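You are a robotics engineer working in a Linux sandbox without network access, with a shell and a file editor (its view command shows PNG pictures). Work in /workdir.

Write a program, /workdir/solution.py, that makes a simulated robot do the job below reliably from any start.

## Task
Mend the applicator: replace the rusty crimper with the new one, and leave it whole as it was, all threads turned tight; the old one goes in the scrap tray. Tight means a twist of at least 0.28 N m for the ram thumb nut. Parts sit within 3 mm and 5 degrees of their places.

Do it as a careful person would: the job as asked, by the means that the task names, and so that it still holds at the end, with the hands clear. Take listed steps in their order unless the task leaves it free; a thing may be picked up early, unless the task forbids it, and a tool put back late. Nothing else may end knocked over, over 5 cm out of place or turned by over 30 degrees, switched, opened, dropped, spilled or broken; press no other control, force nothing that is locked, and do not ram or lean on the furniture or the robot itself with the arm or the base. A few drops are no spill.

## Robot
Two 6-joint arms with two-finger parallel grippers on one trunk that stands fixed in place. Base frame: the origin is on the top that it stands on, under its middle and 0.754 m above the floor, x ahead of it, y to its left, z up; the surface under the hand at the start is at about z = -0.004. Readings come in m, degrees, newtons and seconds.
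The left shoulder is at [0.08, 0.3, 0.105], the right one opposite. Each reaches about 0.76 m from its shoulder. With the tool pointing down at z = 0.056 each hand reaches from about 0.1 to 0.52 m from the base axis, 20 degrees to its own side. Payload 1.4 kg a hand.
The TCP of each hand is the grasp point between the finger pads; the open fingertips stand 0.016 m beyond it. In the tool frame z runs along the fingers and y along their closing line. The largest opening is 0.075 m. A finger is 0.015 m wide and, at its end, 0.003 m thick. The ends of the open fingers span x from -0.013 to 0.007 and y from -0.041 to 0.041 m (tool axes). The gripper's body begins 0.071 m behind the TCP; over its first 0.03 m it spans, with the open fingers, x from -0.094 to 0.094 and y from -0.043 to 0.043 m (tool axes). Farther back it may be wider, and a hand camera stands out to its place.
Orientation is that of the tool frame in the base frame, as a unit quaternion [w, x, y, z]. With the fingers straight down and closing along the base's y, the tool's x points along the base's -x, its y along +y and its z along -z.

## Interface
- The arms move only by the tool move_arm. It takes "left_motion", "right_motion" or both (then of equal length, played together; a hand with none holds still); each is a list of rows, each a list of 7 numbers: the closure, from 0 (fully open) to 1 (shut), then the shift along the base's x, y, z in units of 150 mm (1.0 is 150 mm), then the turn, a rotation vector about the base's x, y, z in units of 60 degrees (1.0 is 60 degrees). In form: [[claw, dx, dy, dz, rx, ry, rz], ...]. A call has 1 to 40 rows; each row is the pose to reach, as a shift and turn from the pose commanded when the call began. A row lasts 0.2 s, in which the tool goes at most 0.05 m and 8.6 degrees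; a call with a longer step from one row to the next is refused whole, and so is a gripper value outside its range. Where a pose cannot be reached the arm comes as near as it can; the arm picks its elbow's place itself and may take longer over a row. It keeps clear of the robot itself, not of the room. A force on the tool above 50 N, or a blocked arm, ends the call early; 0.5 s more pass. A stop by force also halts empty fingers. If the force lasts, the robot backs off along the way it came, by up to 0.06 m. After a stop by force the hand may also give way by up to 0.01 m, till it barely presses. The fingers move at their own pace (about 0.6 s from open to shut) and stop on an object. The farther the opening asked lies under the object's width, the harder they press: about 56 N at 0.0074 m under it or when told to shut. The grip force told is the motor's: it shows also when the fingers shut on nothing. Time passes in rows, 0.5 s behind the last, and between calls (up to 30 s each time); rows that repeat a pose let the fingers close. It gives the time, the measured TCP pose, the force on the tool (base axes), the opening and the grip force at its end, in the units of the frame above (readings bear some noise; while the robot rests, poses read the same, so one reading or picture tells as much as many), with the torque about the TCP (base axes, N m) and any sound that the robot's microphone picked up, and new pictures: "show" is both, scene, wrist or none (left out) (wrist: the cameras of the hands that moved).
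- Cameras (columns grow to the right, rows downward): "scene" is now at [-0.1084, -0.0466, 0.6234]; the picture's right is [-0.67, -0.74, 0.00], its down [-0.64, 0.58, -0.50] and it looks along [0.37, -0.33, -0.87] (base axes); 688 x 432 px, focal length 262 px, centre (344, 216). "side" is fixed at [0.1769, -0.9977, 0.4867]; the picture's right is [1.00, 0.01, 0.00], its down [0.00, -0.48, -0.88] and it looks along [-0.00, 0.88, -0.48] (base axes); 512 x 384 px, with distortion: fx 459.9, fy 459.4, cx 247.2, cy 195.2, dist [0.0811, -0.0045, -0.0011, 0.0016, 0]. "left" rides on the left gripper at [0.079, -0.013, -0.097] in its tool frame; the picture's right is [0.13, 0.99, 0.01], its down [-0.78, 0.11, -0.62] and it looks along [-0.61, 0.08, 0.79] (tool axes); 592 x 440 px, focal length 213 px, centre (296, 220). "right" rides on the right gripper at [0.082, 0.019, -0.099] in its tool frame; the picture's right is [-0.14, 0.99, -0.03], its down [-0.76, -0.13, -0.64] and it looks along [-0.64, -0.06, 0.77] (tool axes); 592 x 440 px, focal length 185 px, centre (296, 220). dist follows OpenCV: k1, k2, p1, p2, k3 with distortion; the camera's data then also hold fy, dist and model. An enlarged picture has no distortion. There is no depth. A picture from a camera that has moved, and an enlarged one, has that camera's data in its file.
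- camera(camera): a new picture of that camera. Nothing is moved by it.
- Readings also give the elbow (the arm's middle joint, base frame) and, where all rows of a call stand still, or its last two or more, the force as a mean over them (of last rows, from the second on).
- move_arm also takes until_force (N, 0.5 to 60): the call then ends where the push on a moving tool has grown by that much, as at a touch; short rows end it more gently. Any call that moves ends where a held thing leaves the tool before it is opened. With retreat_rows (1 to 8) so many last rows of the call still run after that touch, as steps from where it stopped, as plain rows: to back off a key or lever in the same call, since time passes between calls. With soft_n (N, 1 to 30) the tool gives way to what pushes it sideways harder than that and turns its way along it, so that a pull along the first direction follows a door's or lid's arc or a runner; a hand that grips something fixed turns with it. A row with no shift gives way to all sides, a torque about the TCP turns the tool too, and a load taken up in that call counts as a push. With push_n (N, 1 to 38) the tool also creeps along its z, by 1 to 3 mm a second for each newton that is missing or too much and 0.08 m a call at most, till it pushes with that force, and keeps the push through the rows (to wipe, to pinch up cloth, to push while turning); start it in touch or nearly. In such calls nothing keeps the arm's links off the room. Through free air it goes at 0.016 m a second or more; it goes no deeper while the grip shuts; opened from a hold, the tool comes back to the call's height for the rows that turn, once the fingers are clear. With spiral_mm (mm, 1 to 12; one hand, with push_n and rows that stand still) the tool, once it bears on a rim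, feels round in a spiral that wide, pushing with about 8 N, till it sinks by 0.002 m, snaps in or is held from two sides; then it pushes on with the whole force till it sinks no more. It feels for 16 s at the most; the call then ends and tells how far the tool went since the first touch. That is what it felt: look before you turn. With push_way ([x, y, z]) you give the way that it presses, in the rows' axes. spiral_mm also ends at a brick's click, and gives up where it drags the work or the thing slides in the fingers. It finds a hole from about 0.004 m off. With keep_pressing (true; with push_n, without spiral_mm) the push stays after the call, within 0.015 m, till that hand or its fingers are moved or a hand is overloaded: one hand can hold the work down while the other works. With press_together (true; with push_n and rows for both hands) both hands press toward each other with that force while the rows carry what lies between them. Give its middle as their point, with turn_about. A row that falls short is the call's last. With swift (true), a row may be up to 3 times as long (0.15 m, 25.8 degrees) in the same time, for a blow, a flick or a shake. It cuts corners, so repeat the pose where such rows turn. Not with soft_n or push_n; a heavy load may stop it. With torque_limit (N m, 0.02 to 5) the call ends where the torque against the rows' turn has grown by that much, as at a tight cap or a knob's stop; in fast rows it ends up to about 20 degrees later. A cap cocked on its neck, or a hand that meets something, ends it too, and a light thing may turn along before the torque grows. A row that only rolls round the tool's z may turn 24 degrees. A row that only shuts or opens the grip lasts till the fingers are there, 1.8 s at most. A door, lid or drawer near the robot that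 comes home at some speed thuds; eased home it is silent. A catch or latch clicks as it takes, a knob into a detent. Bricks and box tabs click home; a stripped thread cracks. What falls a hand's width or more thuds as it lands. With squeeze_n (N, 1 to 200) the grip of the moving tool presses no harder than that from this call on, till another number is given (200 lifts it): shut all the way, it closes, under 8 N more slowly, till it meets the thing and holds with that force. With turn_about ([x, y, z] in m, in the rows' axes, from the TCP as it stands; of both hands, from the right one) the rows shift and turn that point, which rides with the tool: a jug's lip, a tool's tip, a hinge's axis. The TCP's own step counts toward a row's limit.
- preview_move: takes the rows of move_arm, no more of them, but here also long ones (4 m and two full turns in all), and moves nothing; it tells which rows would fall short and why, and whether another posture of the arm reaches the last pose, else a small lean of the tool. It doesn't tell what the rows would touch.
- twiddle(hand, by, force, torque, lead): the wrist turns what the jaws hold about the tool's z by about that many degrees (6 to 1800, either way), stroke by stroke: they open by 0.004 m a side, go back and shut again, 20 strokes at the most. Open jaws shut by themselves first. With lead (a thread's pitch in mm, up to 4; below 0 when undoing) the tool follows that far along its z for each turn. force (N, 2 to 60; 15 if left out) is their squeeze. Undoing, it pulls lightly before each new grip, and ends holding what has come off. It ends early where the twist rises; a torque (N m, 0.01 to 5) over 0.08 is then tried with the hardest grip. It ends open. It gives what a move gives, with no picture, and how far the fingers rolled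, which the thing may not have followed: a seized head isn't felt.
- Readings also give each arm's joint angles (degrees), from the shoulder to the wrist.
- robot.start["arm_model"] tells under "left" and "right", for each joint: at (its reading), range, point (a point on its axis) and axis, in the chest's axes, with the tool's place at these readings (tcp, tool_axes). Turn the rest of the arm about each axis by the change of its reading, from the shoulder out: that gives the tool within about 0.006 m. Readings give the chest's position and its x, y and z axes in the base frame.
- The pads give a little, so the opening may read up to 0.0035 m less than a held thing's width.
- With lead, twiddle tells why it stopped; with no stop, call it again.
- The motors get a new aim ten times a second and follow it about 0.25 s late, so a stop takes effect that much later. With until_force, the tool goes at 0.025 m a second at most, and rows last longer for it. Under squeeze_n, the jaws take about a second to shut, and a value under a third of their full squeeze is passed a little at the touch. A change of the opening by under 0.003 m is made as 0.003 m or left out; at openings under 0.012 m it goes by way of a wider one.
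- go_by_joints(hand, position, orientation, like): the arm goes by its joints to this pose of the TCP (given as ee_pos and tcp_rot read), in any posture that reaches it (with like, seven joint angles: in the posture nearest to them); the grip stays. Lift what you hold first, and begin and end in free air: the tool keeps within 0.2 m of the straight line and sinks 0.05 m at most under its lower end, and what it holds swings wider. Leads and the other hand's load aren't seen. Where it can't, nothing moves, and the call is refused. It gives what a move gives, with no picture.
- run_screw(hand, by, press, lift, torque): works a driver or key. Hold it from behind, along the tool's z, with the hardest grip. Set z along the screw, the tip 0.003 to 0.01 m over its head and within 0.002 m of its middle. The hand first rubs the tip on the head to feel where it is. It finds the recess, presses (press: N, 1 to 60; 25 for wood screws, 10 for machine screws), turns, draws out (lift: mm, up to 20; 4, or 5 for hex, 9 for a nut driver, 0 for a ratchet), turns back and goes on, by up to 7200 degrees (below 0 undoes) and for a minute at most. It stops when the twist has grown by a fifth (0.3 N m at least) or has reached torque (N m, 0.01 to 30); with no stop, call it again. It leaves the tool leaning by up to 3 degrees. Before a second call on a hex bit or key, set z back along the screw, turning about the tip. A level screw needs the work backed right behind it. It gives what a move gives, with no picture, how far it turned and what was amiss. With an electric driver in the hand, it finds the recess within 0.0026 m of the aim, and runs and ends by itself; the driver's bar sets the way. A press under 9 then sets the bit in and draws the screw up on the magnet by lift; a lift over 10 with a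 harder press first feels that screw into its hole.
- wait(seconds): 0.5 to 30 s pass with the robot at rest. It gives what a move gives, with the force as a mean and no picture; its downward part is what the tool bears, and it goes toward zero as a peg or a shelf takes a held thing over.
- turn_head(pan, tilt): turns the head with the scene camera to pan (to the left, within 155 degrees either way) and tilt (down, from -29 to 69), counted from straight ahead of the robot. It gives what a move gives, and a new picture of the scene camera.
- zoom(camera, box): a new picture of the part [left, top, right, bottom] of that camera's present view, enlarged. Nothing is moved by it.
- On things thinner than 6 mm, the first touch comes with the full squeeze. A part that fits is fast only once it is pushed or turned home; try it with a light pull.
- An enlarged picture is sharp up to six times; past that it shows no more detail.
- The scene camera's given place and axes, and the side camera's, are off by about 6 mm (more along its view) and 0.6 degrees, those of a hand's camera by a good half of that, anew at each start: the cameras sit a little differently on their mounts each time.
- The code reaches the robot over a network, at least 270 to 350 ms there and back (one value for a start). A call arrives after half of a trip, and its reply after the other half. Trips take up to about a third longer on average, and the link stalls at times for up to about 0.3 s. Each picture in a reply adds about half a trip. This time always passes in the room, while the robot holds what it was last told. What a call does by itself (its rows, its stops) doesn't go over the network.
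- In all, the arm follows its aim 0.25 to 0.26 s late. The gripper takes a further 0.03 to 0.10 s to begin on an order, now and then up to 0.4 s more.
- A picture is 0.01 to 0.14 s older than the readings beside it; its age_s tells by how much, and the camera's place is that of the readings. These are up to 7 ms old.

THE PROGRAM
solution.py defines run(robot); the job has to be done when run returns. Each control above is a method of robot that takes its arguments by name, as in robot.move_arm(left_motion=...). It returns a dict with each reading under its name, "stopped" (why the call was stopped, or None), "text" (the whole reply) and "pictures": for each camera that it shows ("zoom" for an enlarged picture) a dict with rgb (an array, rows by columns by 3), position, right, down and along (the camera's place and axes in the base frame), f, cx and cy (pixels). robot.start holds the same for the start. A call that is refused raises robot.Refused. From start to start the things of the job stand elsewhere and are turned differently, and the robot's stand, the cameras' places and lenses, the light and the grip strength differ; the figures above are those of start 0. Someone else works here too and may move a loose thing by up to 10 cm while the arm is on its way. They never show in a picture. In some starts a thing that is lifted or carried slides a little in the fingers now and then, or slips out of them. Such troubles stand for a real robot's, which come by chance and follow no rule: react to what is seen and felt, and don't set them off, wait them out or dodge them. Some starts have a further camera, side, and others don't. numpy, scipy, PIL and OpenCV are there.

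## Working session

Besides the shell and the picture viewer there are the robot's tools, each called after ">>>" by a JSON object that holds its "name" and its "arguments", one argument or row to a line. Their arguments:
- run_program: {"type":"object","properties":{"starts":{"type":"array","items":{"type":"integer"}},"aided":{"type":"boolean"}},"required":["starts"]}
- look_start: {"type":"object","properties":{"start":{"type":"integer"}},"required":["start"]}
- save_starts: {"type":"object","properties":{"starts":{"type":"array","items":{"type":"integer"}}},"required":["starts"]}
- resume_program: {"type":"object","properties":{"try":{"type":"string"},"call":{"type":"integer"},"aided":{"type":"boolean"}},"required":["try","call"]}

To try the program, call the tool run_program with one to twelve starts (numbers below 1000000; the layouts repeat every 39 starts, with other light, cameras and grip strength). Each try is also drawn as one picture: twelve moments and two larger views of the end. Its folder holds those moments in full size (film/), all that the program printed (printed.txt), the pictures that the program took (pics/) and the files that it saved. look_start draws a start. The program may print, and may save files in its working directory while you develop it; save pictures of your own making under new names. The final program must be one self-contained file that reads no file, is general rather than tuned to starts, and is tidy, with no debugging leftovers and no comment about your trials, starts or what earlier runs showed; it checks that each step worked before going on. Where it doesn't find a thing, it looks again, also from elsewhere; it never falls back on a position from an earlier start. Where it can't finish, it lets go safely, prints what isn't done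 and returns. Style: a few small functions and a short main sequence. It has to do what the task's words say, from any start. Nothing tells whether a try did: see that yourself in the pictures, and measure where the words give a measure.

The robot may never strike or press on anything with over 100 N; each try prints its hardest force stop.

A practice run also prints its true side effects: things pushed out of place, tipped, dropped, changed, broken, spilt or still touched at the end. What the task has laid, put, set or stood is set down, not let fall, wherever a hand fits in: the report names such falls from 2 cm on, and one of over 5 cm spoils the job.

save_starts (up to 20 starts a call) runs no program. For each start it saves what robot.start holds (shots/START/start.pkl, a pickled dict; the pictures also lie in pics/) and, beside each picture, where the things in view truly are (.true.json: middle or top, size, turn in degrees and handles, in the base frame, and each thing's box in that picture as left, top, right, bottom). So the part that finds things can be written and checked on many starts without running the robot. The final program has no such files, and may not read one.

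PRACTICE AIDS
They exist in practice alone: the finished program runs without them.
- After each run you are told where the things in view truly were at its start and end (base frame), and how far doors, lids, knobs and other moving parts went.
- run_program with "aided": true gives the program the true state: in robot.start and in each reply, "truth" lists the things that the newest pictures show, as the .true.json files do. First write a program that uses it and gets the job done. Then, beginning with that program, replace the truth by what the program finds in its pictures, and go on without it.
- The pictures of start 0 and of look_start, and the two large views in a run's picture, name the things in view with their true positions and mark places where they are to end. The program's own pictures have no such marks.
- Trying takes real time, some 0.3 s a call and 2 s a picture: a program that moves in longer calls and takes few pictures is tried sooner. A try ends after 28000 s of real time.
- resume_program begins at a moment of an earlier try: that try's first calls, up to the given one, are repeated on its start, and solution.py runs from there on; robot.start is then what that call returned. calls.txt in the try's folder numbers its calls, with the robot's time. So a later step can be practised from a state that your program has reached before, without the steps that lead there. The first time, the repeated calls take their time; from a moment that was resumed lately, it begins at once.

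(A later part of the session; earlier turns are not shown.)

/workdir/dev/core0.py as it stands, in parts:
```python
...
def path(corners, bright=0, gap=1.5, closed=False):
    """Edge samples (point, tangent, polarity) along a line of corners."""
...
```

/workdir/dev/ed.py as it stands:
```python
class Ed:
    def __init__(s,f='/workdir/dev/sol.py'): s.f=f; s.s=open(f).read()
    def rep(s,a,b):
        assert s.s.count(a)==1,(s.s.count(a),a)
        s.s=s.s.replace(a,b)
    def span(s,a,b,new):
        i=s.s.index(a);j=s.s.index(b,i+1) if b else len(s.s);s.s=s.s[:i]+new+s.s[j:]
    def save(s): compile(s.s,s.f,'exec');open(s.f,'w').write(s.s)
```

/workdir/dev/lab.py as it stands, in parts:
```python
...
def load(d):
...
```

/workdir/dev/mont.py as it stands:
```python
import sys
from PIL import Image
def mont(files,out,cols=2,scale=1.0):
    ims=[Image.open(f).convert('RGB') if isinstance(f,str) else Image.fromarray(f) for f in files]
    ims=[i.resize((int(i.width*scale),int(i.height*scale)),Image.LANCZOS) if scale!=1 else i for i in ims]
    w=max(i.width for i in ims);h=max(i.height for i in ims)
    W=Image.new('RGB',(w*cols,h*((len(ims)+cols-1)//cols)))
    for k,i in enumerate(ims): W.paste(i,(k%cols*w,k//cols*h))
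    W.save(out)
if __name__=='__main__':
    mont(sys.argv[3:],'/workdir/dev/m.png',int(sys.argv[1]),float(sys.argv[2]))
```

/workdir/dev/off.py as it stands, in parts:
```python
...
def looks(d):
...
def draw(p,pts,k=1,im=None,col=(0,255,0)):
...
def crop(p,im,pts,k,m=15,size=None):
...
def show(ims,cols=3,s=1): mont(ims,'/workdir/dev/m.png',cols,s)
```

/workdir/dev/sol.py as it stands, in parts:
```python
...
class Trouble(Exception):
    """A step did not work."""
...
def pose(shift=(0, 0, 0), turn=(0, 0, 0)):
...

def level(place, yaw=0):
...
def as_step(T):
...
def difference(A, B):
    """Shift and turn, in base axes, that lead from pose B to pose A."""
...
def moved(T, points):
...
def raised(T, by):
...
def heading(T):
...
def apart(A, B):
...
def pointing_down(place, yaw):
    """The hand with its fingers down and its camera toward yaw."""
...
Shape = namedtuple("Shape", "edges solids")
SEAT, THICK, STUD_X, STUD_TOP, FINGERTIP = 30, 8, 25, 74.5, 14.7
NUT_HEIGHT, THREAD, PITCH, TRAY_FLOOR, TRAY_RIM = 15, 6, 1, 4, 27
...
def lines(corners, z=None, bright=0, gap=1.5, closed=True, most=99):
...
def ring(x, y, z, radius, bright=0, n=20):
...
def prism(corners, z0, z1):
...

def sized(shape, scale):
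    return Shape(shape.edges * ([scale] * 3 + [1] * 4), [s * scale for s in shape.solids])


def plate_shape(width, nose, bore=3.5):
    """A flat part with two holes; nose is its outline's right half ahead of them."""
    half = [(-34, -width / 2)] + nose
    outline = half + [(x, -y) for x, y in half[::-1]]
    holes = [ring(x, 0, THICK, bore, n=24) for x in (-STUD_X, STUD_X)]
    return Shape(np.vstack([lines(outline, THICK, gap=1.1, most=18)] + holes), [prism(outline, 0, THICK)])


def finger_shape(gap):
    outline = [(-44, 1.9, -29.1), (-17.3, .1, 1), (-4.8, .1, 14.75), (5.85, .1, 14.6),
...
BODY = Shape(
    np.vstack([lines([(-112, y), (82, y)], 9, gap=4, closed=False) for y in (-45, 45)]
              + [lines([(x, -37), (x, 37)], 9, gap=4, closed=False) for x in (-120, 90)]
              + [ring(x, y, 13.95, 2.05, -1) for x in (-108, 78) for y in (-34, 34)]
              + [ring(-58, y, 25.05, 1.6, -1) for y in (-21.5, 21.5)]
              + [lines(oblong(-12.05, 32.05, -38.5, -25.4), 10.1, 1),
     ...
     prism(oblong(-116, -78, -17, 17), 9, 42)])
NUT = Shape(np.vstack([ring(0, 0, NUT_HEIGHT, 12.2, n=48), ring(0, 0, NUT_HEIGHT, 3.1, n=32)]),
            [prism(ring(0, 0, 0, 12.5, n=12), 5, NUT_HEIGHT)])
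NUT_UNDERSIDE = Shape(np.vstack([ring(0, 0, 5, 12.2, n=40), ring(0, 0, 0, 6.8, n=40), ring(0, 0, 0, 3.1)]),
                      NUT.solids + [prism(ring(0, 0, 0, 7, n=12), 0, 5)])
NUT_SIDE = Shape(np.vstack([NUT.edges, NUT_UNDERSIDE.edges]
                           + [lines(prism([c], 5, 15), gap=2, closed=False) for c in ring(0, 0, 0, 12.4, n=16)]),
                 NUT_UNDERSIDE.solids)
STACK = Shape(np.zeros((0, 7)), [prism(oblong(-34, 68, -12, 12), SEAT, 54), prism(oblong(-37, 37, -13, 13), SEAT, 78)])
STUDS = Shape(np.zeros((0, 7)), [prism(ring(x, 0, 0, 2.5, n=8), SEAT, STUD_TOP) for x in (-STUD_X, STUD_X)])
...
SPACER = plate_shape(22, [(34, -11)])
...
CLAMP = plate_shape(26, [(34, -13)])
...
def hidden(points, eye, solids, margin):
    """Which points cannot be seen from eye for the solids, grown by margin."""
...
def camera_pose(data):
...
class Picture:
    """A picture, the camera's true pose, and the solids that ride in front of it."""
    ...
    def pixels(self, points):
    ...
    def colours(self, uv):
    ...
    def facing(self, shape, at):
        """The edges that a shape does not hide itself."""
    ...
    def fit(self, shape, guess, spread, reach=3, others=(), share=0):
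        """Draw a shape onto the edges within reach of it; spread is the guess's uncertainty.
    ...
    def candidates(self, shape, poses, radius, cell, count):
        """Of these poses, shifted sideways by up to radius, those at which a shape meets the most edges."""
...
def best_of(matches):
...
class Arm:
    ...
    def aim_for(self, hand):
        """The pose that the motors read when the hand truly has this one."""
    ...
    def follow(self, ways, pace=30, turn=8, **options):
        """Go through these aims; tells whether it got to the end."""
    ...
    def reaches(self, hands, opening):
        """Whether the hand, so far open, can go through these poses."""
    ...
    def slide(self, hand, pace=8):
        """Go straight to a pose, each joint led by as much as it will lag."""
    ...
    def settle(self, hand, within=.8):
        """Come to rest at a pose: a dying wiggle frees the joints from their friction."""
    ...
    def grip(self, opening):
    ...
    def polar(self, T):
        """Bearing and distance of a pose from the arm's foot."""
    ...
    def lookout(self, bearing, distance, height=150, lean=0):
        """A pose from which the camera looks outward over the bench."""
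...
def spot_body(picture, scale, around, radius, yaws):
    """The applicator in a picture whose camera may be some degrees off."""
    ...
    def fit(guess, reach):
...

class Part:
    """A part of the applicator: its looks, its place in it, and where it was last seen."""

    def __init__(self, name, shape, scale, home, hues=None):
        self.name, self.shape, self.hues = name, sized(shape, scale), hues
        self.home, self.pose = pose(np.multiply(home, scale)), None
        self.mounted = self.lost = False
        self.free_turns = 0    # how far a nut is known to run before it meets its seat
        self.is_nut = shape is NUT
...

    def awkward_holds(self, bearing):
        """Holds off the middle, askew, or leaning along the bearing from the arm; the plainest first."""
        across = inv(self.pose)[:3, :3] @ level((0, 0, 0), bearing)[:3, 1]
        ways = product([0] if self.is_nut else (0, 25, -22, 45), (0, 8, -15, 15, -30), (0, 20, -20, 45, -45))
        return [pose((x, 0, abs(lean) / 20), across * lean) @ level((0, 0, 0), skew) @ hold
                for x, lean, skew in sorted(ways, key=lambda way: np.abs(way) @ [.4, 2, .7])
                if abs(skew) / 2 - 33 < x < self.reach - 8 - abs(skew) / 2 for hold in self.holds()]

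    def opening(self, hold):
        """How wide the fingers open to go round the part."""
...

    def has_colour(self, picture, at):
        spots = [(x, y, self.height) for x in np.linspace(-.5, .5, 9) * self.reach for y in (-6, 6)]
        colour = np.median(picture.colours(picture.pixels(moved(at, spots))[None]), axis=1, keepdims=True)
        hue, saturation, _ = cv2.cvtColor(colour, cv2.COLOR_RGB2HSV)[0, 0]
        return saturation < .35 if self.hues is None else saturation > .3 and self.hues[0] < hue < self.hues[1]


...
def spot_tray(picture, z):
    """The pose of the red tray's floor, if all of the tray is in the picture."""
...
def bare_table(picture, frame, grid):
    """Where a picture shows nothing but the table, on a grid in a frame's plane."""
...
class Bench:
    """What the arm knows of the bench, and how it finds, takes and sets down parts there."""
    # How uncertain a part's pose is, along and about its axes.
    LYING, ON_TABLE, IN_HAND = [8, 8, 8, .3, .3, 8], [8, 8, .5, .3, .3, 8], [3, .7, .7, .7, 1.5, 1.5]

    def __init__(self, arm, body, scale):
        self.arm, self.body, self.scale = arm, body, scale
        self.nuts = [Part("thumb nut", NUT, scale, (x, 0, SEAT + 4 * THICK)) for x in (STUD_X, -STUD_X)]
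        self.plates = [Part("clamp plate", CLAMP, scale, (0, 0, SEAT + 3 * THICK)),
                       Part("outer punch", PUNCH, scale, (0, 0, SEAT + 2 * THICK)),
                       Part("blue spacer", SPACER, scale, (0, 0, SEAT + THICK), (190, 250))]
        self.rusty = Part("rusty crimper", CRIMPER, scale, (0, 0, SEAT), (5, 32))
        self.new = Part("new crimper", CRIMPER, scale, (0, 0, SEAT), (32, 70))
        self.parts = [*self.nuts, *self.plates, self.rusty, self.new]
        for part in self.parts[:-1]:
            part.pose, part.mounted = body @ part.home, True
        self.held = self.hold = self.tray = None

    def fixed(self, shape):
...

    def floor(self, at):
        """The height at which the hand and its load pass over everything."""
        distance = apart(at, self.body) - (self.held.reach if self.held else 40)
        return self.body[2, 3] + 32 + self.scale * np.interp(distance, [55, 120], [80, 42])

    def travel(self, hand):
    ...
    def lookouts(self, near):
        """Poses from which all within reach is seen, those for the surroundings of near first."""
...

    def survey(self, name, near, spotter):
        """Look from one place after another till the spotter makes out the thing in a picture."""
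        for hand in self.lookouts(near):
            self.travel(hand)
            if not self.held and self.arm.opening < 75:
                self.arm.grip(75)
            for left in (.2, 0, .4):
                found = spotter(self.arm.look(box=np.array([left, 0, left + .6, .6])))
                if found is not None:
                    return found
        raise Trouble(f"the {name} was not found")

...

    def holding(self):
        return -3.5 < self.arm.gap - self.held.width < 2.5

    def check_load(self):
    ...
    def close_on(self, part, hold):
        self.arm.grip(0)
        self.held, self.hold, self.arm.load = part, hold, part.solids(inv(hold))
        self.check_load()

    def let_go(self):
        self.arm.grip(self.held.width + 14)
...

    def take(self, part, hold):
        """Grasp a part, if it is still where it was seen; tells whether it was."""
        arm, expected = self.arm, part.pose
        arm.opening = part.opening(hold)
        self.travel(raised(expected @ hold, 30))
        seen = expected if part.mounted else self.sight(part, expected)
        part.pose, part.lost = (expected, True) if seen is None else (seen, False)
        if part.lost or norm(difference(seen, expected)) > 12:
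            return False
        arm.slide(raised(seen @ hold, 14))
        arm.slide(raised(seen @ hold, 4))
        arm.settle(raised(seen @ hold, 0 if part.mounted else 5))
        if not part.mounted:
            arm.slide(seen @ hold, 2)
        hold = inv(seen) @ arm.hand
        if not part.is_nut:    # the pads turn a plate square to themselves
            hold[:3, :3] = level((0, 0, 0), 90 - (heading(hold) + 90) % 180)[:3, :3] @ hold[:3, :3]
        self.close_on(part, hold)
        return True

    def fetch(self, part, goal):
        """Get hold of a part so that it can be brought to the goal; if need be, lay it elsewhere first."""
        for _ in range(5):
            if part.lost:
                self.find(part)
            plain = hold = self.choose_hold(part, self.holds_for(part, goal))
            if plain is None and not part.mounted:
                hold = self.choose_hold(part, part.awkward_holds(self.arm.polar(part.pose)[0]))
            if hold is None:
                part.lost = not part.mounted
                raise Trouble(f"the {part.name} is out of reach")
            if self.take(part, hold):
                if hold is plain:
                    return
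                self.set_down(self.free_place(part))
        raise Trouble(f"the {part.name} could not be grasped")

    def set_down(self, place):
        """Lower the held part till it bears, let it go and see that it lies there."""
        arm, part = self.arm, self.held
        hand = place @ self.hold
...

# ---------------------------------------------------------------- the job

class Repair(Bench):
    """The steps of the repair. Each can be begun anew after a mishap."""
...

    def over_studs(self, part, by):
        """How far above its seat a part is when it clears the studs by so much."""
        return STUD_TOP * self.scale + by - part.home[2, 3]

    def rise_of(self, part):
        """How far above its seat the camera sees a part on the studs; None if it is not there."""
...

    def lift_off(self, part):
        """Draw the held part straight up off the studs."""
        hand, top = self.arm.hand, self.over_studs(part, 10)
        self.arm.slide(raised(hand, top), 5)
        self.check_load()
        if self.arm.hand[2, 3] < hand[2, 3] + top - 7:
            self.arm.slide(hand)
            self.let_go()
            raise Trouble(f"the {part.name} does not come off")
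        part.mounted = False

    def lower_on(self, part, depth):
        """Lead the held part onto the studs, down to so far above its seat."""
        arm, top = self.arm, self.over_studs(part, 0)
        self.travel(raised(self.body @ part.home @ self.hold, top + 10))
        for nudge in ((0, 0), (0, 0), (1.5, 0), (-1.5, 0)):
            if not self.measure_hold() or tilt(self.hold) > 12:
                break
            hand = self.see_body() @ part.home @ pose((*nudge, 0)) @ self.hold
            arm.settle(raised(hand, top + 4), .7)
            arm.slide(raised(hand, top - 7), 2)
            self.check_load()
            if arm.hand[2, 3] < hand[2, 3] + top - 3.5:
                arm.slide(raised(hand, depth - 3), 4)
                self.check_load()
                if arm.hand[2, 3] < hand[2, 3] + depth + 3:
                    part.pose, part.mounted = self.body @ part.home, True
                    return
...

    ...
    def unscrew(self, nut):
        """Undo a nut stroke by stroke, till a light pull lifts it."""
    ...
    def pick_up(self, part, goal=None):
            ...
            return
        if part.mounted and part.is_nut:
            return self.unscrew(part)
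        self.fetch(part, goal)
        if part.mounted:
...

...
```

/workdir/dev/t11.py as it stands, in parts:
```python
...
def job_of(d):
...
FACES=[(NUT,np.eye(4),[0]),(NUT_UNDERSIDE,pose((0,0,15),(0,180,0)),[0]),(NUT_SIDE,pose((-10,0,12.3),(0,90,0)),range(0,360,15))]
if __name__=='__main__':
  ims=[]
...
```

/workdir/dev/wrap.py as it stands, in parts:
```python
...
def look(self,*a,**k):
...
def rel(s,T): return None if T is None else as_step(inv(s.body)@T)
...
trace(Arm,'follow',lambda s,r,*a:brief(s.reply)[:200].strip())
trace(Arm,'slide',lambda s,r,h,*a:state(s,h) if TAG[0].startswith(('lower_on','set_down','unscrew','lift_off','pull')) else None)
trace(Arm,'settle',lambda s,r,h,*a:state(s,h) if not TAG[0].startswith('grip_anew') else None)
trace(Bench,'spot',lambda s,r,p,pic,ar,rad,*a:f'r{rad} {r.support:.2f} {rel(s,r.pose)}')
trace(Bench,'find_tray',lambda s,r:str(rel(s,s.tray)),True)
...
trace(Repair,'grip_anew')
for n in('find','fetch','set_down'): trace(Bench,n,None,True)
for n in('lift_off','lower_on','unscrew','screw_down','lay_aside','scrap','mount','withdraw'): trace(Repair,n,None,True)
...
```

View /workdir/dev/m.png

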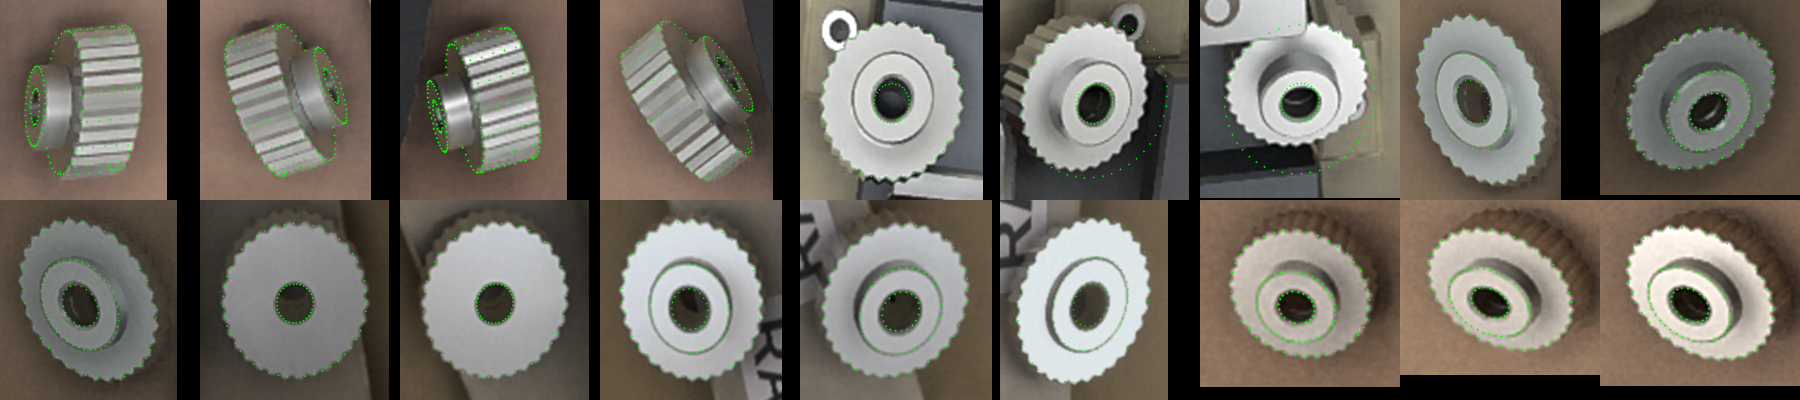

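```bash
cd /workdir && cat > dev/t8.py <<'E'
import sys,glob,time; sys.path.insert(0,'dev')
from off import *
rng=np.random.default_rng(0)
for d in sorted(glob.glob('runs/02[124]_start*'))+sorted(glob.glob('runs/016_start*'))+sorted(glob.glob('runs/019_start*')):
    f=glob.glob(d+'/pics/004_*.png')
    if not f: continue
    f=f[0]; side=1 if 'left' in f else -1
    q=json.load(open(f[:-4]+'.json'));q['rgb']=cv2.imread(f)[:,:,::-1].copy()
    out=[]
    for i in range(2):
        cam=raised(camera_pose(q),rng.uniform(-8,2))@pose(turn=rng.normal(0,1,3))
        p=Picture(q,cam,[])
        m=best_of(spot_body(p,1,[280,300*side,z],230,range(0,360,4)) for z in range(-30,31,15))
        out.append('%.2f%s'%(m.support,'' if m.pose is not None and abs(heading(m.pose)+90)<20 else '!'))
    print(d[14:],' '.join(out),int(m.pose[2,3]),end='; ')
E
python dev/t8.py &
cat > dev/t12.py <<'E'
from t11 import *
S=[]
for run,ns,at in (('107',(91,159,163),(117,50,16)),('109',(170,174,203),(-17,-48,25)),('111',(195,212,226),(33,-107,16))):
    P={p.n:p for p in looks('024_start'+run)};J=job_of('024_start'+run)
    S+=[(P[n],J['scale'],J['body']@pose(at,(0,180,0)),J['body']) for n in ns]
for hub in (6.4,6.6,6.8):
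  for bore in (3.0,3.2,3.4):
    sh=Shape(np.vstack([ring(0,0,5,12.2,n=40),ring(0,0,0,hub,n=40),ring(0,0,0,bore)]),NUT_UNDERSIDE.solids)
    ms=[best_of(p.fit(sized(sh,k),g,[8,8,8,.3,.3,8],r) for r in (2,4)) for p,k,g,b in S]
    print('\n',hub,bore,np.array([m.support for m in ms]),np.array([m.pose[2,3]-s[3][2,3] for m,s in zip(ms,S)]).round(),end='')
E
(cd dev; python t12.py > /tmp/o12); wait; cat /tmp/o12
```

```text
17 0.95 0.95 11; 23 0.50 0.50 11; 27 0.92 0.91 -30; 29 0.98 0.98 12; 34 0.90 0.90 -19; 37 0.95 0.95 10; 38 0.98 0.98 -11; 9 0.98 0.98 -17; 100 0.98 0.98 0; 101 0.51! 0.51! -19; 102 0.96 0.96 11; 103 0.94 0.94 14; 104 0.96 0.97 -7; 105 0.92 0.92 -23; 106 0.93 0.93 -17; 107 0.97 0.97 14; 108 0.95 0.95 1; 109 0.94 0.94 6; 110 0.98 0.98 -6; 111 0.97 0.97 -6; 0 0.93 0.92 5; 1 0.98 0.98 2; 17 0.97 0.97 12; 2 0.94 0.94 -3; 1 0.97 0.98 2; 40 0.88 0.88 -8; 42 0.93 0.93 -2; 47 0.94 0.94 1; 79 0.97 0.97 6; 81 0.92 0.92 12; 82 0.97 0.97 16; 86 0.93 0.93 -13; 
 6.4 3.0 [0.81 0.88 0.91 0.78 0.84 0.75 1.   0.89 0.94] [17. 18. 16. 26. 25. 26. 14. 13. 13.]
 6.4 3.2 [0.94 0.87 0.96 0.92 0.95 0.81 1.   0.89 1.  ] [16. 18. 16. 26. 25. 27. 13. 13. 13.]
 6.4 3.4 [0.88 0.83 0.96 0.99 1.   0.93 1.   0.89 1.  ] [17. 18. 16. 26. 25. 27. 13. 12. 13.]
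 6.6 3.0 [0.89 0.98 0.92 0.8  0.83 0.77 1.   0.95 0.94] [13. 17. 13. 23. 22. 23. 13. 12. 12.]
 6.6 3.2 [0.96 0.98 1.   0.91 0.94 0.84 1.   0.95 1.  ] [13. 17. 13. 23. 22. 23. 13. 12. 12.]
 6.6 3.4 [0.96 0.98 1.   1.   1.   0.97 1.   0.95 1.  ] [13. 17. 13. 23. 23. 24. 12. 12. 12.]
 6.8 3.0 [0.84 0.99 0.89 0.77 0.74 0.72 0.99 0.89 0.93] [11. 17. 12. 24. 23. 26. 13. 12. 12.]
 6.8 3.2 [0.92 0.99 0.96 0.82 0.94 0.78 0.98 0.89 0.96] [11. 16. 11. 25. 22. 26. 13. 12. 12.]
 6.8 3.4 [0.91 0.99 0.95 0.99 0.93 0.92 0.99 0.92 0.96] [11. 16. 11. 23. 23. 25. 12. 12. 12.]
```

```bash
cd /workdir/dev && python - <<'E'
from ed import Ed
e=Ed()
e.span('def sized(shape','def plate_shape','''def sized(shape, scale):
    return Shape(shape.edges * ([scale] * 3 + [1] * 4), [s * scale for s in shape.solids])


def upset(shape, turn):
    """A shape turned so, and set on the table."""
    T = pose(turn=turn) @ pose((0, 0, -shape.solids[0][:, 2].mean()))
    T = raised(T, -moved(T, np.vstack(shape.solids))[:, 2].min())
    points, tangents, signs = np.hsplit(shape.edges, [3, 6])
    return Shape(np.c_[moved(T, points), tangents @ T[:3, :3].T, signs], [moved(T, s) for s in shape.solids])


''')
e.span('NUT = Shape(','STACK = Shape(','''NUT = Shape(np.vstack([ring(0, 0, NUT_HEIGHT, 12.2, n=48), ring(0, 0, NUT_HEIGHT, 3.1, n=32)]),
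            [prism(ring(0, 0, 0, 12.5, n=12), 5, NUT_HEIGHT), prism(ring(0, 0, 0, 6.7, n=12), 0, 5)])
NUT_BELOW = Shape(np.vstack([ring(0, 0, 5, 12.2, n=40), ring(0, 0, 0, 6.55, n=40), ring(0, 0, 0, 3.35)]), NUT.solids)
NUT_KNURL = [lines(prism([tooth], 5, NUT_HEIGHT), gap=2, closed=False) for tooth in ring(0, 0, 0, 12.4, n=16)]
NUT_BESIDE = Shape(np.vstack([NUT.edges, NUT_BELOW.edges, *NUT_KNURL]), NUT.solids)
''')
e.span('class Part:','    def awkward_holds','''Sighting = namedtuple("Sighting", "pose support face")


class Part:
    """A part of the applicator: its looks, its place in it, and where and on which face it was last seen."""

    def __init__(self, name, shape, scale, home, hues=None):
        self.name, self.hues, self.is_nut = name, hues, shape is NUT
        if self.is_nut:
            faces = [shape, upset(NUT_BESIDE, (0, 90, 0)), upset(NUT_BELOW, (0, 180, 0))]
            self.yaws = [[0], range(0, 360, 15), [0]]
        else:
            faces = [shape, upset(shape, (90, 0, 0)), upset(shape, (-90, 0, 0))]
            self.yaws = [range(-90, 90 if shape is SPACER or shape is CLAMP else 270, 5)] * 3
        self.shapes = [sized(face, scale) for face in faces]
        self.home, self.pose, self.face = pose(np.multiply(home, scale)), None, 0
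        self.mounted, self.lost = True, False
        self.free_turns = 0    # how far a nut is known to run before it meets its seat
        self.reach, self.width, _ = self.shape.solids[0].max(0) * [1, 2, 1]

    @property
    def shape(self):
        return self.shapes[self.face]

    def solids(self, at=None):
        return [moved(self.pose if at is None else at, s) for s in self.shape.solids]

    def holds(self):
        """Upright poses of the hand that holds the part by its middle, in the part's frame."""
        if self.is_nut:
            yaws = (180, 0) if self.face == 1 else (180, 0, 270, 225, 315)
            return [pointing_down((0, 0, 6 - self.face + FINGERTIP), yaw) @ pose((3, 0, 0)) for yaw in yaws]
        return [pointing_down((0, 0, 1.5 + FINGERTIP), yaw) for yaw in (180, 0) if not self.face]

''')
e.rep('''    def has_colour(self, picture, at):
        spots = [(x, y, self.height) for x in np.linspace(-.5, .5, 9) * self.reach for y in (-6, 6)]
        colour = np.median(picture.colours(picture.pixels(moved(at, spots))[None]), axis=1, keepdims=True)
''','''    def has_colour(self, picture, corners):
        spots = lines((corners + corners.mean(0)) / 2, gap=3)[:, :3]
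        colour = np.median(picture.colours(picture.pixels(spots)[None]), axis=1, keepdims=True)
''')
e.rep('''    LYING, ON_TABLE, IN_HAND = [8, 8, 8, .3, .3, 8], [8, 8, .5, .3, .3, 8], [3, .7, .7, .7, 1.5, 1.5]
''','''    LEVEL, LEANING = [8, 8, 8, .3, .3, 8], [8, 8, 8, 15, 15, 8]
    ON_TABLE, IN_HAND = [8, 8, .3, .3, .3, 8], [3, .7, .7, .7, 1.5, 1.5]
''')
e.rep('''        for part in self.parts[:-1]:
            part.pose, part.mounted = body @ part.home, True
''','''        for part in self.parts:
            part.pose = body @ part.home
        self.new.pose, self.new.mounted, self.new.lost = body @ pose((180, 0, 0)), False, True
''')
e.span('    def survey(self','    def holding(self','''    def survey(self, near):
        """Pictures of the bench, from one place after another."""
        for hand, left in product(self.lookouts(near), (.2, 0, .4)):
            self.look_from(hand)
            yield self.arm.look(box=np.array([left, 0, left + .6, .6]))

    def look_from(self, hand):
        if norm(difference(self.arm.hand, hand)) > 25:
            self.travel(hand)
        if not self.held and self.arm.opening < 75:
            self.arm.grip(75)

    def is_vacant(self, part, at):
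        """Whether a part can be there: it is neither in the applicator nor in another part's place."""
        inner = moved(at, [(0, 0, 10)])
        others = [p for p in self.parts if p is not part and not p.lost]
        return not hidden(inner, inner[0] + [0, 0, 1], self.fixed(BODY), 0)[0] and all(
            apart(at, p.pose) > 12 or p.mounted and at[2, 3] > p.pose[2, 3] + 4 for p in others)

    def spot(self, part, picture, around, radius, cell):
        """The best sighting of a part within a radius, whichever way it lies."""
        screens = self.fixed(STUDS) + [s for p in self.parts if p.mounted and p is not part for s in p.solids()]
        sightings = []
        for face, (shape, yaws) in enumerate(zip(part.shapes, part.yaws)):
            def fit(guess, spread):
                matches = [picture.fit(shape, guess, spread, n * cell, screens, .45) for n in (2, 4)]
                return best_of(m for m in matches if self.is_vacant(part, m.pose))

            layers = [[level(around + [0, 0, z], heading(part.pose) + yaw) for yaw in yaws] for z in (-5, 5)]
            guesses = [guess for poses in layers for guess in picture.candidates(shape, poses, radius, cell, 3)]
            best = best_of(fit(g, self.LEVEL) for g in guesses if part.has_colour(picture, moved(g, shape.solids[0])))
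            if best.support > .35:
                on_table = raised(best.pose, self.body[2, 3] + 1 - best.pose[2, 3])
                ways = [(best, 0), (fit(best.pose, self.LEANING), .1)]
                if part.is_nut and best.pose[2, 3] < on_table[2, 3] + 4:
                    ways = [(fit(on_table, self.ON_TABLE), 0)]
                sightings += [Sighting(match.pose, match.support - doubt, face) for match, doubt in ways]
        return best_of(sightings)

    def sight(self, part):
        """Look closely where a part should be, and note how it lies; tells whether it is there."""
        seen = self.spot(part, self.arm.look(part.solids(), 25), part.pose[:3, 3], 40, 1.2)
        part.lost = seen.support < .65
        if not part.lost:
            part.pose, part.face = seen.pose, seen.face
        return not part.lost

    def confirm(self, part, seen):
        """Whether close looks from two places agree with a sighting."""
        part.pose, part.face = seen.pose, seen.face
        if not self.sight(part):
            return False
        first = part.pose
        for hand in [hand for hand in self.lookouts(first) if apart(hand, self.arm.hand) > 40][:2]:
            self.look_from(hand)
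            if self.sight(part) and apart(part.pose, first) < 10:
                return True
        part.lost = True
        return False

    def find(self, part):
        """Search the table and the top of the applicator for a part."""
        places = [(x, y, 6) for x in range(-420, 421, 140) for y in range(-280, 281, 140)]
        places += [(0, 0, z) for z in (30, 50, 70)]
        for picture in self.survey(part.pose):
            sightings = [self.spot(part, picture, place, 72, 1.8) for place in moved(self.body, places)]
            for seen in sorted(sightings, key=lambda s: -s.support)[:3]:
                if seen.support > .5 and self.confirm(part, seen):
                    seat = self.body @ part.home
                    if apart(part.pose, seat) < 5 and part.pose[2, 3] < seat[2, 3] + self.over_studs(part, -4):
                        part.pose, part.mounted = seat, True
                    return
        raise Trouble(f"the {part.name} was not found")

    def find_tray(self):
        for picture in self.survey(self.tray):
            tray = spot_tray(picture, self.body[2, 3])
            if tray is not None:
                self.tray = tray
                return
        raise Trouble("the scrap tray was not found")

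    def open_places(self, near, back, ahead, yaws):
        """Poses on the bare table with room for the fingers so far behind and ahead; the nearest first."""
        arm, grid = self.arm, np.arange(-450, 450, 2.)
        frame = pose((*arm.foot[:2], self.body[2, 3]))
        spots = [level(frame[:3, 3], bearing) @ pose((distance, 0, 0))
                 for bearing in range(-100, 101, 2) for distance in range(175, 340, 10)]
        spots.sort(key=lambda spot: apart(spot, near))
        spine = [(x, 0, 0) for x in np.linspace(-back, ahead, 12)]
        bearing, distance = arm.polar(self.body)
        for hand in [arm.lookout(bearing, distance + 75)] + self.lookouts(near):
            self.look_from(hand)
            bare = bare_table(arm.look(), frame, grid).astype("u1")
            base = (moved(inv(frame), self.fixed(BODY)[0][::2])[:, :2] - grid[0]) / 2
            room = 2 * cv2.distanceTransform(cv2.fillConvexPoly(bare, base.astype("i4"), 0), cv2.DIST_L2, 5)
            for yaw in yaws:
                places = np.array([level(spot[:3, 3], yaw(heading(spot))) for spot in spots])
                u, v, _ = (np.array([moved(inv(frame) @ place, spine) for place in places]).T - grid[0]).astype(int) // 2
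                yield from places[room[v, u].min(0) > 32][:24:4]
        raise Trouble("no free place was found")

    def free_place(self, part):
        """A pose on the bare table from which a part can be brought straight to its seat."""
        holds = part.holds()[:1] if part.is_nut else self.holds_for(part, self.body @ part.home)
        yaws = [lambda _, by=by: heading(self.body) + by for by in (0, 180, 90, 270)]
        for place in self.open_places(self.body, *((0, 0) if part.is_nut else (14, part.reach - 20)), yaws):
            if any(self.can_handle(part, place, hold) for hold in holds) and (
                    not self.held or self.can_handle(part, place, self.hold)):
                return place

    def gets_to(self, hand, opening):
        """Whether the hand gets to a pose from above, with some room, and keeps clear of the applicator."""
        solids = self.fixed(BODY) + self.fixed(STUDS) + [s for p in self.parts if p.mounted for s in p.solids()]
        tops = np.vstack([lines(solid[1::2], gap=4)[:, :3] for solid in solids])
        fingers = [moved(raised(hand, 5), s) for s in finger_shape(opening).solids]
        if hidden(tops, hand[:3, 3] - [0, 0, 1e4], fingers, 3).any():
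            return False
        inward = pose((self.arm.foot - hand[:3, 3]) * [5, 5, 0] / self.arm.polar(hand)[1])
        return self.arm.reaches([raised(hand, 45), raised(hand, -3), inward @ hand], opening)

    def can_handle(self, part, at, hold):
        return self.gets_to(at @ hold, part.opening(hold))

    def holds_for(self, part, goal):
        return [hold for hold in part.holds() if goal is None or self.can_handle(part, goal, hold)]

    def choose_hold(self, part, holds):
        return next((hold for hold in holds if self.can_handle(part, part.pose, hold)), None)

''')
e.rep('''        self.held = self.hold = self.tray = None
''','''        self.held, self.hold, self.tray = None, None, body @ pose((-230, 0, 0))
''')
e.rep('''    def over_studs(self, part, by):
        """How far above its seat a part is when it clears the studs by so much."""
        return STUD_TOP * self.scale + by - part.home[2, 3]

''','')
e.rep('''    def floor(self, at):''','''    def over_studs(self, part, by):
        """How far above its seat a part is when it clears the studs by so much."""
        return STUD_TOP * self.scale + by - part.home[2, 3]

    def floor(self, at):''')
e.rep('''part.solids(inv(hold))
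        self.check_load()
''','''part.solids(inv(hold))
        part.mounted &= self.holding()
        self.check_load()
''')
e.span('    def take(self','# ---------------------------------------------------------------- the job','''    def take(self, part, hold):
        """Grasp a part, if it still lies as it was seen and the fingers get round it; tells whether it did."""
        arm, expected, face = self.arm, part.pose, part.face
        arm.opening = part.opening(hold)
        self.travel(raised(expected @ hold, 30))
        if not (part.mounted or self.sight(part) and part.face == face and norm(difference(part.pose, expected)) < 12):
            return False
        hand = part.pose @ hold
        arm.slide(raised(hand, 14))
        arm.settle(raised(hand, 0 if part.mounted else 12))
        if not part.mounted:
            arm.slide(hand, 3)
        if difference(arm.hand, hand)[2] > 5:
            self.drag(part)
            return False
        hold = inv(part.pose) @ arm.hand
        if not part.is_nut:    # the pads turn a plate square to themselves
            hold[:3, :3] = level((0, 0, 0), 90 - (heading(hold) + 90) % 180)[:3, :3] @ hold[:3, :3]
        self.close_on(part, hold)
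        return True

    def drag(self, part):
        """Draw a part that cannot be grasped as it lies toward the open table, with the fingertips on it."""
        arm, corners, part.lost = self.arm, np.vstack(part.solids()), True
        top = moved(part.pose, (corners[0] * 0 + [0, 0, np.vstack(part.shape.solids)[:, 2].max()])) + [0, 0, FINGERTIP]
        goal = next(self.open_places(pose(top), 0, 0, [float]))
        way = pose(difference(goal, part.pose)[:3] * min(1, 60 / apart(goal, part.pose)))
        hands = [pointing_down(top, heading(self.body) + yaw) for yaw in (180, 0, 270, 225, 315, 135, 45)]
        hand = next((hand for hand in hands if self.gets_to(hand, 0)), None)
        if hand is None:
            raise Trouble(f"the {part.name} is out of reach")
        arm.opening = 0
        self.travel(raised(hand, 20))
        arm.settle(raised(hand, 10), 1.5)
        arm.follow([arm.aim_for(T) for T in (raised(hand, -8), raised(way @ hand, -8), raised(way @ hand, 25))], 5)

    def turn_over(self, nut):
        """Stand the held nut upright by quarter turns: take it leaning one way, and set it down leaning the other."""
        def leaning(by):
            return pose(turn=(0, by, 0)) @ pointing_down((0, 0, 14), 180)

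        places = self.open_places(self.body, 95, 95, [lambda bearing: bearing + 90, lambda bearing: bearing - 90])
        self.set_down(next(place for place in places if all(
            self.can_handle(nut, place, hold) for hold in (self.hold, raised(leaning(35), 5), raised(leaning(-35), 12)))))
        for _ in range(4):
            pivot = pose(nut.shape.solids[0].mean(0))
            if nut.face and not nut.lost and self.take(nut, pivot @ leaning(35)):
                self.release(nut.pose @ pose((0, 0, 13), (0, -70, 0)) @ inv(pivot))
                nut.face -= 1

    def fetch(self, part, goal):
        """Get hold of a part so that it can be brought to the goal; if need be, lay it better first."""
        for _ in range(6):
            if part.lost:
                self.find(part)
            plain = hold = self.choose_hold(part, self.holds_for(part, goal))
            if plain is None and part.mounted:
                raise Trouble(f"the {part.name} is out of reach")
            if plain is None:
                hold = self.choose_hold(part, part.awkward_holds(self.arm.polar(part.pose)[0]))
            if hold is None:
                self.drag(part)
            elif self.take(part, hold):
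                if part.face:
                    self.turn_over(part)
                elif hold is not plain:
                    self.set_down(self.free_place(part))
                else:
                    return
        raise Trouble(f"the {part.name} could not be grasped")

    def release(self, place):
        """Lower the held part till it bears, and let it go."""
        arm, hand = self.arm, place @ self.hold
        self.travel(raised(hand, 14))
        arrived = arm.slide(raised(hand, -1), 4)
        self.check_load()
        if not arrived or difference(arm.hand, hand)[2] > 12:
            raise Trouble(f"something is in the way of the {self.held.name}")
        self.let_go()
        arm.slide(raised(hand, 30), 12)

    def set_down(self, place):
        """Put the held part down, and see that it lies there."""
        part = self.held
        self.release(place)
        part.pose = place
        if not self.sight(part):
            raise Trouble(f"the {part.name} does not lie where it was put")


''')
e.rep('''        arm, corners, part.lost = self.arm, np.vstack(part.solids()), True
        top = moved(part.pose, (corners[0] * 0 + [0, 0, np.vstack(part.shape.solids)[:, 2].max()])) + [0, 0, FINGERTIP]
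''','''        arm, corners, part.lost = self.arm, np.vstack(part.shape.solids), True
        top = moved(part.pose, (corners.min(0) + corners.max(0)) * [.5, .5, 1]) + [0, 0, FINGERTIP]
''')
e.rep('''        way = pose(difference(goal, part.pose)[:3] * min(1, 60 / apart(goal, part.pose)))
''','''        way = pose((goal[:3, 3] - [*top[:2], part.pose[2, 3]]) * min(1, 60 / apart(goal, pose(top))))
''')
e.rep('''        if part.mounted and part.is_nut:
            return self.unscrew(part)
''','''        if part.lost:
            self.find(part)
        if part.mounted and part.is_nut:
            return self.unscrew(part)
''')
e.span('    def lift_off(self','    def lower_on(','''    def lift_off(self, part):
        """Draw the held part straight up off the studs."""
        hand, top = self.arm.hand, self.over_studs(part, 0)
        self.arm.slide(raised(hand, top + 10), 5)
        part.mounted = self.arm.hand[2, 3] < hand[2, 3] + top + 2
        self.check_load()
        if part.mounted:
            self.arm.slide(hand)
            self.let_go()
            raise Trouble(f"the {part.name} does not come off")

''')
e.save()
e=Ed('wrap.py')
e.rep("""lambda s,r,p,pic,ar,rad,*a:f'r{rad} {r.support:.2f} {rel(s,r.pose)}')""","""lambda s,r,p,pic,ar,rad,*a:(rad<50 or r.support>.5) and f'r{rad} {r.support:.2f} face {r[2]} {rel(s,r.pose)}')""")
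e.rep("('find','fetch','set_down')","('find','fetch','set_down','drag','turn_over')")
e.rep("'set_down','unscrew'","'release','take','unscrew'")
e.save()
E
cat > t13.py <<'E'
"""offline: run spot over stored pictures"""
from t11 import *
def bench(d,mounted=()):
    J=job_of(d);b=Repair(None,J['body'],J['scale'])
    for i,p in enumerate(b.parts): p.mounted=i in mounted;p.lost=not p.mounted
    return b
def search(b,part,p):
    places=[(x,y,6) for x in range(-420,421,140) for y in range(-280,281,140)]+[(0,0,z) for z in (30,50,70)]
    return sorted([b.spot(part,p,q,72,1.8) for q in moved(b.body,places)],key=lambda s:-s.support)
def txt(b,s): return '%.2f f%s %s'%(s.support,s[2],s.pose is not None and as_step(inv(b.body)@s.pose).round().astype(int).tolist())
def tile(b,part,p,s,name):
    sh=part.shapes[s.face];pts=moved(s.pose,p.facing(sh,s.pose)[:,:3])
    im=crop(p,draw(p,pts,2),pts,2,25,220).copy();cv2.putText(im,name+' %.2f'%s.support,(2,12),0,.45,(255,0,255),1);return im
if __name__=='__main__':
  ims=[]
  for run in sys.argv[1:]:
    d='024_start'+run;P=[p for p in looks(d) if p.tag.startswith('drop')]
    for i,p in enumerate(P):
        b=bench(d,range(i//3+1,6));part=b.parts[i//3];t=time.time()
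        S=search(b,part,p);print(run,p.n,part.name,txt(b,S[0]),'|',txt(b,S[1]),'%.0fs'%(time.time()-t))
        if S[0].support>.5: ims.append(tile(b,part,p,S[0],f'{run} {p.n} {part.name[:5]}'))
  show(ims,8)
E
python t13.py 106 110
```

```text
Traceback (most recent call last):
  File "/workdir/dev/t13.py", line 2, in <module>
    from t11 import *
  File "/workdir/dev/t11.py", line 6, in <module>
    FACES=[(NUT,np.eye(4),[0]),(NUT_UNDERSIDE,pose((0,0,15),(0,180,0)),[0]),(NUT_SIDE,pose((-10,0,12.3),(0,90,0)),range(0,360,15))]
                                ^^^^^^^^^^^^^
NameError: name 'NUT_UNDERSIDE' is not defined. Did you mean: 'NUT_BESIDE'?
```

View /workdir/dev/m.png

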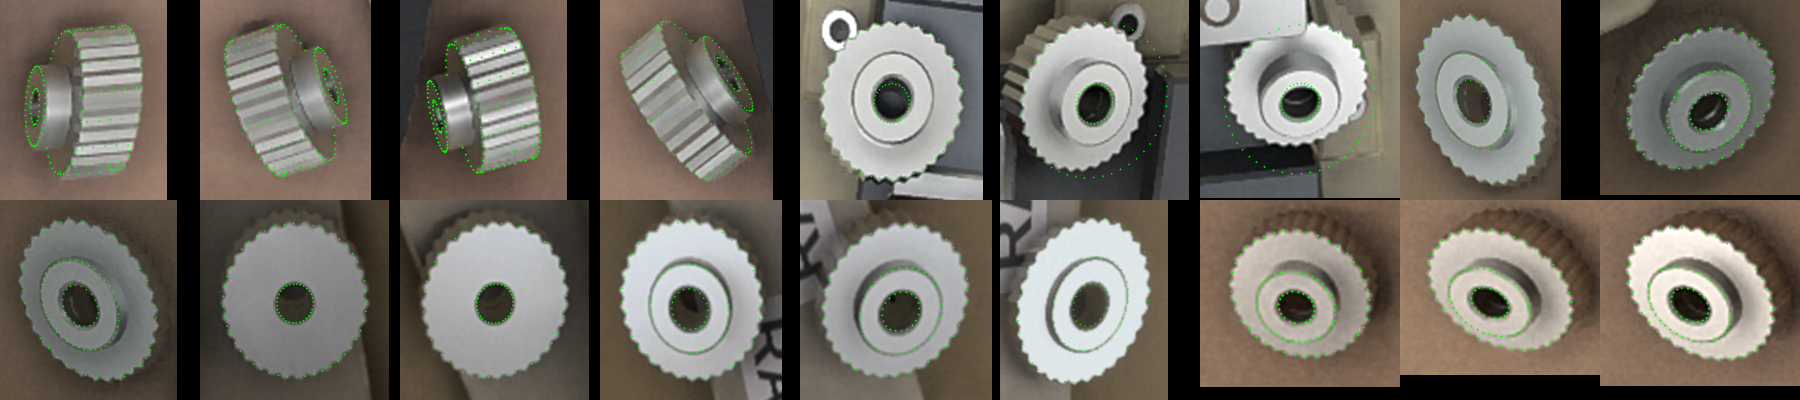

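```bash
cd /workdir/dev && sed -i '/^FACES=/,$d' t11.py && python t13.py 106 110
```

```text
106 100 thumb nut 0.77 f1 [41, 66, 1, 0, 0, 89] | 0.77 f1 [41, 66, 1, 0, 0, 89] 2s
106 102 thumb nut 0.78 f1 [40, 66, 1, 0, 0, 89] | 0.74 f1 [8, -33, 40, 0, 0, 90] 3s
106 104 thumb nut 0.76 f1 [41, 66, 1, 0, 0, 90] | 0.55 f2 [40, 68, 1, 0, 0, 0] 3s
106 180 thumb nut 0.88 f2 [-46, -10, 23, 2, -16, 0] | 0.88 f2 [-46, -10, 24, 2, -16, 0] 2s
106 182 thumb nut 0.89 f2 [-47, -10, 24, 2, -15, 0] | 0.89 f2 [-47, -11, 24, 2, -15, 0] 2s
106 184 thumb nut 0.72 f0 [-46, -11, 18, 1, -14, 0] | 0.63 f2 [-52, -12, 21, 0, 0, 0] 2s
106 194 clamp plate 1.00 f0 [-6, -36, 9, 0, 0, -1] | 1.00 f0 [-6, -36, 9, 0, 0, -1] 3s
106 196 clamp plate 0.97 f0 [-6, -36, 9, 0, 0, -1] | 0.96 f0 [-6, -36, 9, 0, 0, -1] 3s
106 198 clamp plate 1.00 f0 [-5, -36, 9, 0, 0, -1] | 1.00 f1 [73, -40, 11, 0, 0, 1] 3s
106 209 outer punch 0.85 f2 [67, 18, 10, 0, -4, 179] | 0.84 f1 [-70, 18, 6, 2, 1, 1] 5s
106 211 outer punch 0.68 f1 [-35, -12, 25, 0, 0, 1] | 0.66 f1 [-24, -14, 48, 0, 0, 1] 5s
106 213 outer punch 0.95 f1 [-79, 20, 10, 0, 0, -1] | 0.80 f1 [68, 6, 8, 0, 0, 175] 5s
106 224 blue spacer 0.98 f0 [4, 0, 74, 0, 0, 0] | 0.49 f1 [7, -9, 50, -4, 0, -1] 2s
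106 226 blue spacer 0.99 f0 [4, 0, 74, 0, 0, 0] | 0.98 f0 [4, 0, 74, 0, 0, 0] 2s
106 228 blue spacer 0.67 f2 [17, 8, 44, 0, 0, -1] | 0.62 f2 [17, 9, 33, 0, -3, -1] 2s
106 238 rusty crimper 0.88 f0 [-23, 54, 12, 0, 0, -27] | 0.87 f0 [-24, 54, 13, 0, 0, -27] 3s
106 240 rusty crimper 0.89 f0 [-24, 55, 12, 8, -2, -27] | 0.60 f1 [-67, 75, -1, 14, -4, -26] 4s
106 242 rusty crimper 0.93 f0 [-23, 55, 11, 0, 0, -27] | 0.93 f0 [-23, 55, 12, 0, 0, -27] 3s
110 71 thumb nut 0.84 f2 [92, 86, 10, -4, -14, 0] | 0.66 f1 [13, -28, 33, -5, 8, 89] 2s
110 73 thumb nut 0.73 f2 [91, 90, 1, 0, 0, 0] | 0.52 f1 [18, -27, 65, 0, 0, -90] 2s
110 75 thumb nut 0.53 f1 [10, -33, 17, -19, 11, 90] | 0.53 f1 [49, 6, 44, -1, -5, -90] 2s
110 136 thumb nut 0.84 f0 [-25, 1, 67, 0, 0, 0] | 0.84 f0 [-24, 1, 66, 0, 0, 0] 2s
110 138 thumb nut 0.91 f0 [-26, 0, 69, 0, 0, 0] | 0.86 f0 [-26, 1, 67, 0, 0, 0] 2s
110 140 thumb nut 0.80 f0 [-26, 0, 66, 0, 0, 0] | 0.75 f0 [-26, 0, 66, 0, 0, 0] 2s
110 150 clamp plate 0.90 f1 [-30, -13, 63, 4, 0, 0] | 0.87 f2 [71, -50, 11, -5, 0, 0] 3s
110 152 clamp plate 0.67 f1 [10, -12, 54, 6, -9, 4] | 0.66 f1 [-64, -42, 11, -2, -1, 0] 3s
110 154 clamp plate 0.83 f2 [-51, 12, 26, 0, 0, -1] | 0.82 f2 [-21, 12, 42, 0, 0, 1] 3s
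110 165 outer punch 0.77 f2 [-66, -34, 10, -4, 1, -31] | 0.75 f2 [71, -9, 0, 0, 0, -179] 4s
110 167 outer punch 0.89 f0 [0, 1, 47, 0, 0, 0] | 0.88 f0 [0, 1, 46, 0, 0, 0] 5s
110 169 outer punch 0.89 f2 [65, 21, 2, 1, 5, -180] | 0.88 f1 [4, -18, 35, 30, -9, -175] 5s
110 179 blue spacer 0.67 f1 [30, -8, 25, 0, 0, 6] | 0.39 f0 [24, -14, 7, 0, 0, 60] 2s
110 181 blue spacer 1.00 f0 [-1, 0, 39, 0, 0, 0] | 0.99 f0 [-1, 0, 39, 0, 0, 0] 2s
110 183 blue spacer 0.53 f1 [31, -6, 45, -1, -5, 5] | 0.39 f0 [28, -22, 49, 0, 0, -86] 2s
110 195 rusty crimper 0.97 f0 [0, 0, 31, 0, 0, 0] | 0.74 f0 [-4, 0, 37, 0, 0, 0] 3s
110 197 rusty crimper 0.83 f2 [-31, 10, 40, 0, 0, 0] | 0.38 f2 [-17, 11, 74, 0, 0, -5] 3s
110 199 rusty crimper 0.88 f0 [0, 0, 30, 0, 0, 0] | 0.87 f0 [0, 0, 30, 0, -1, 0] 3s
```

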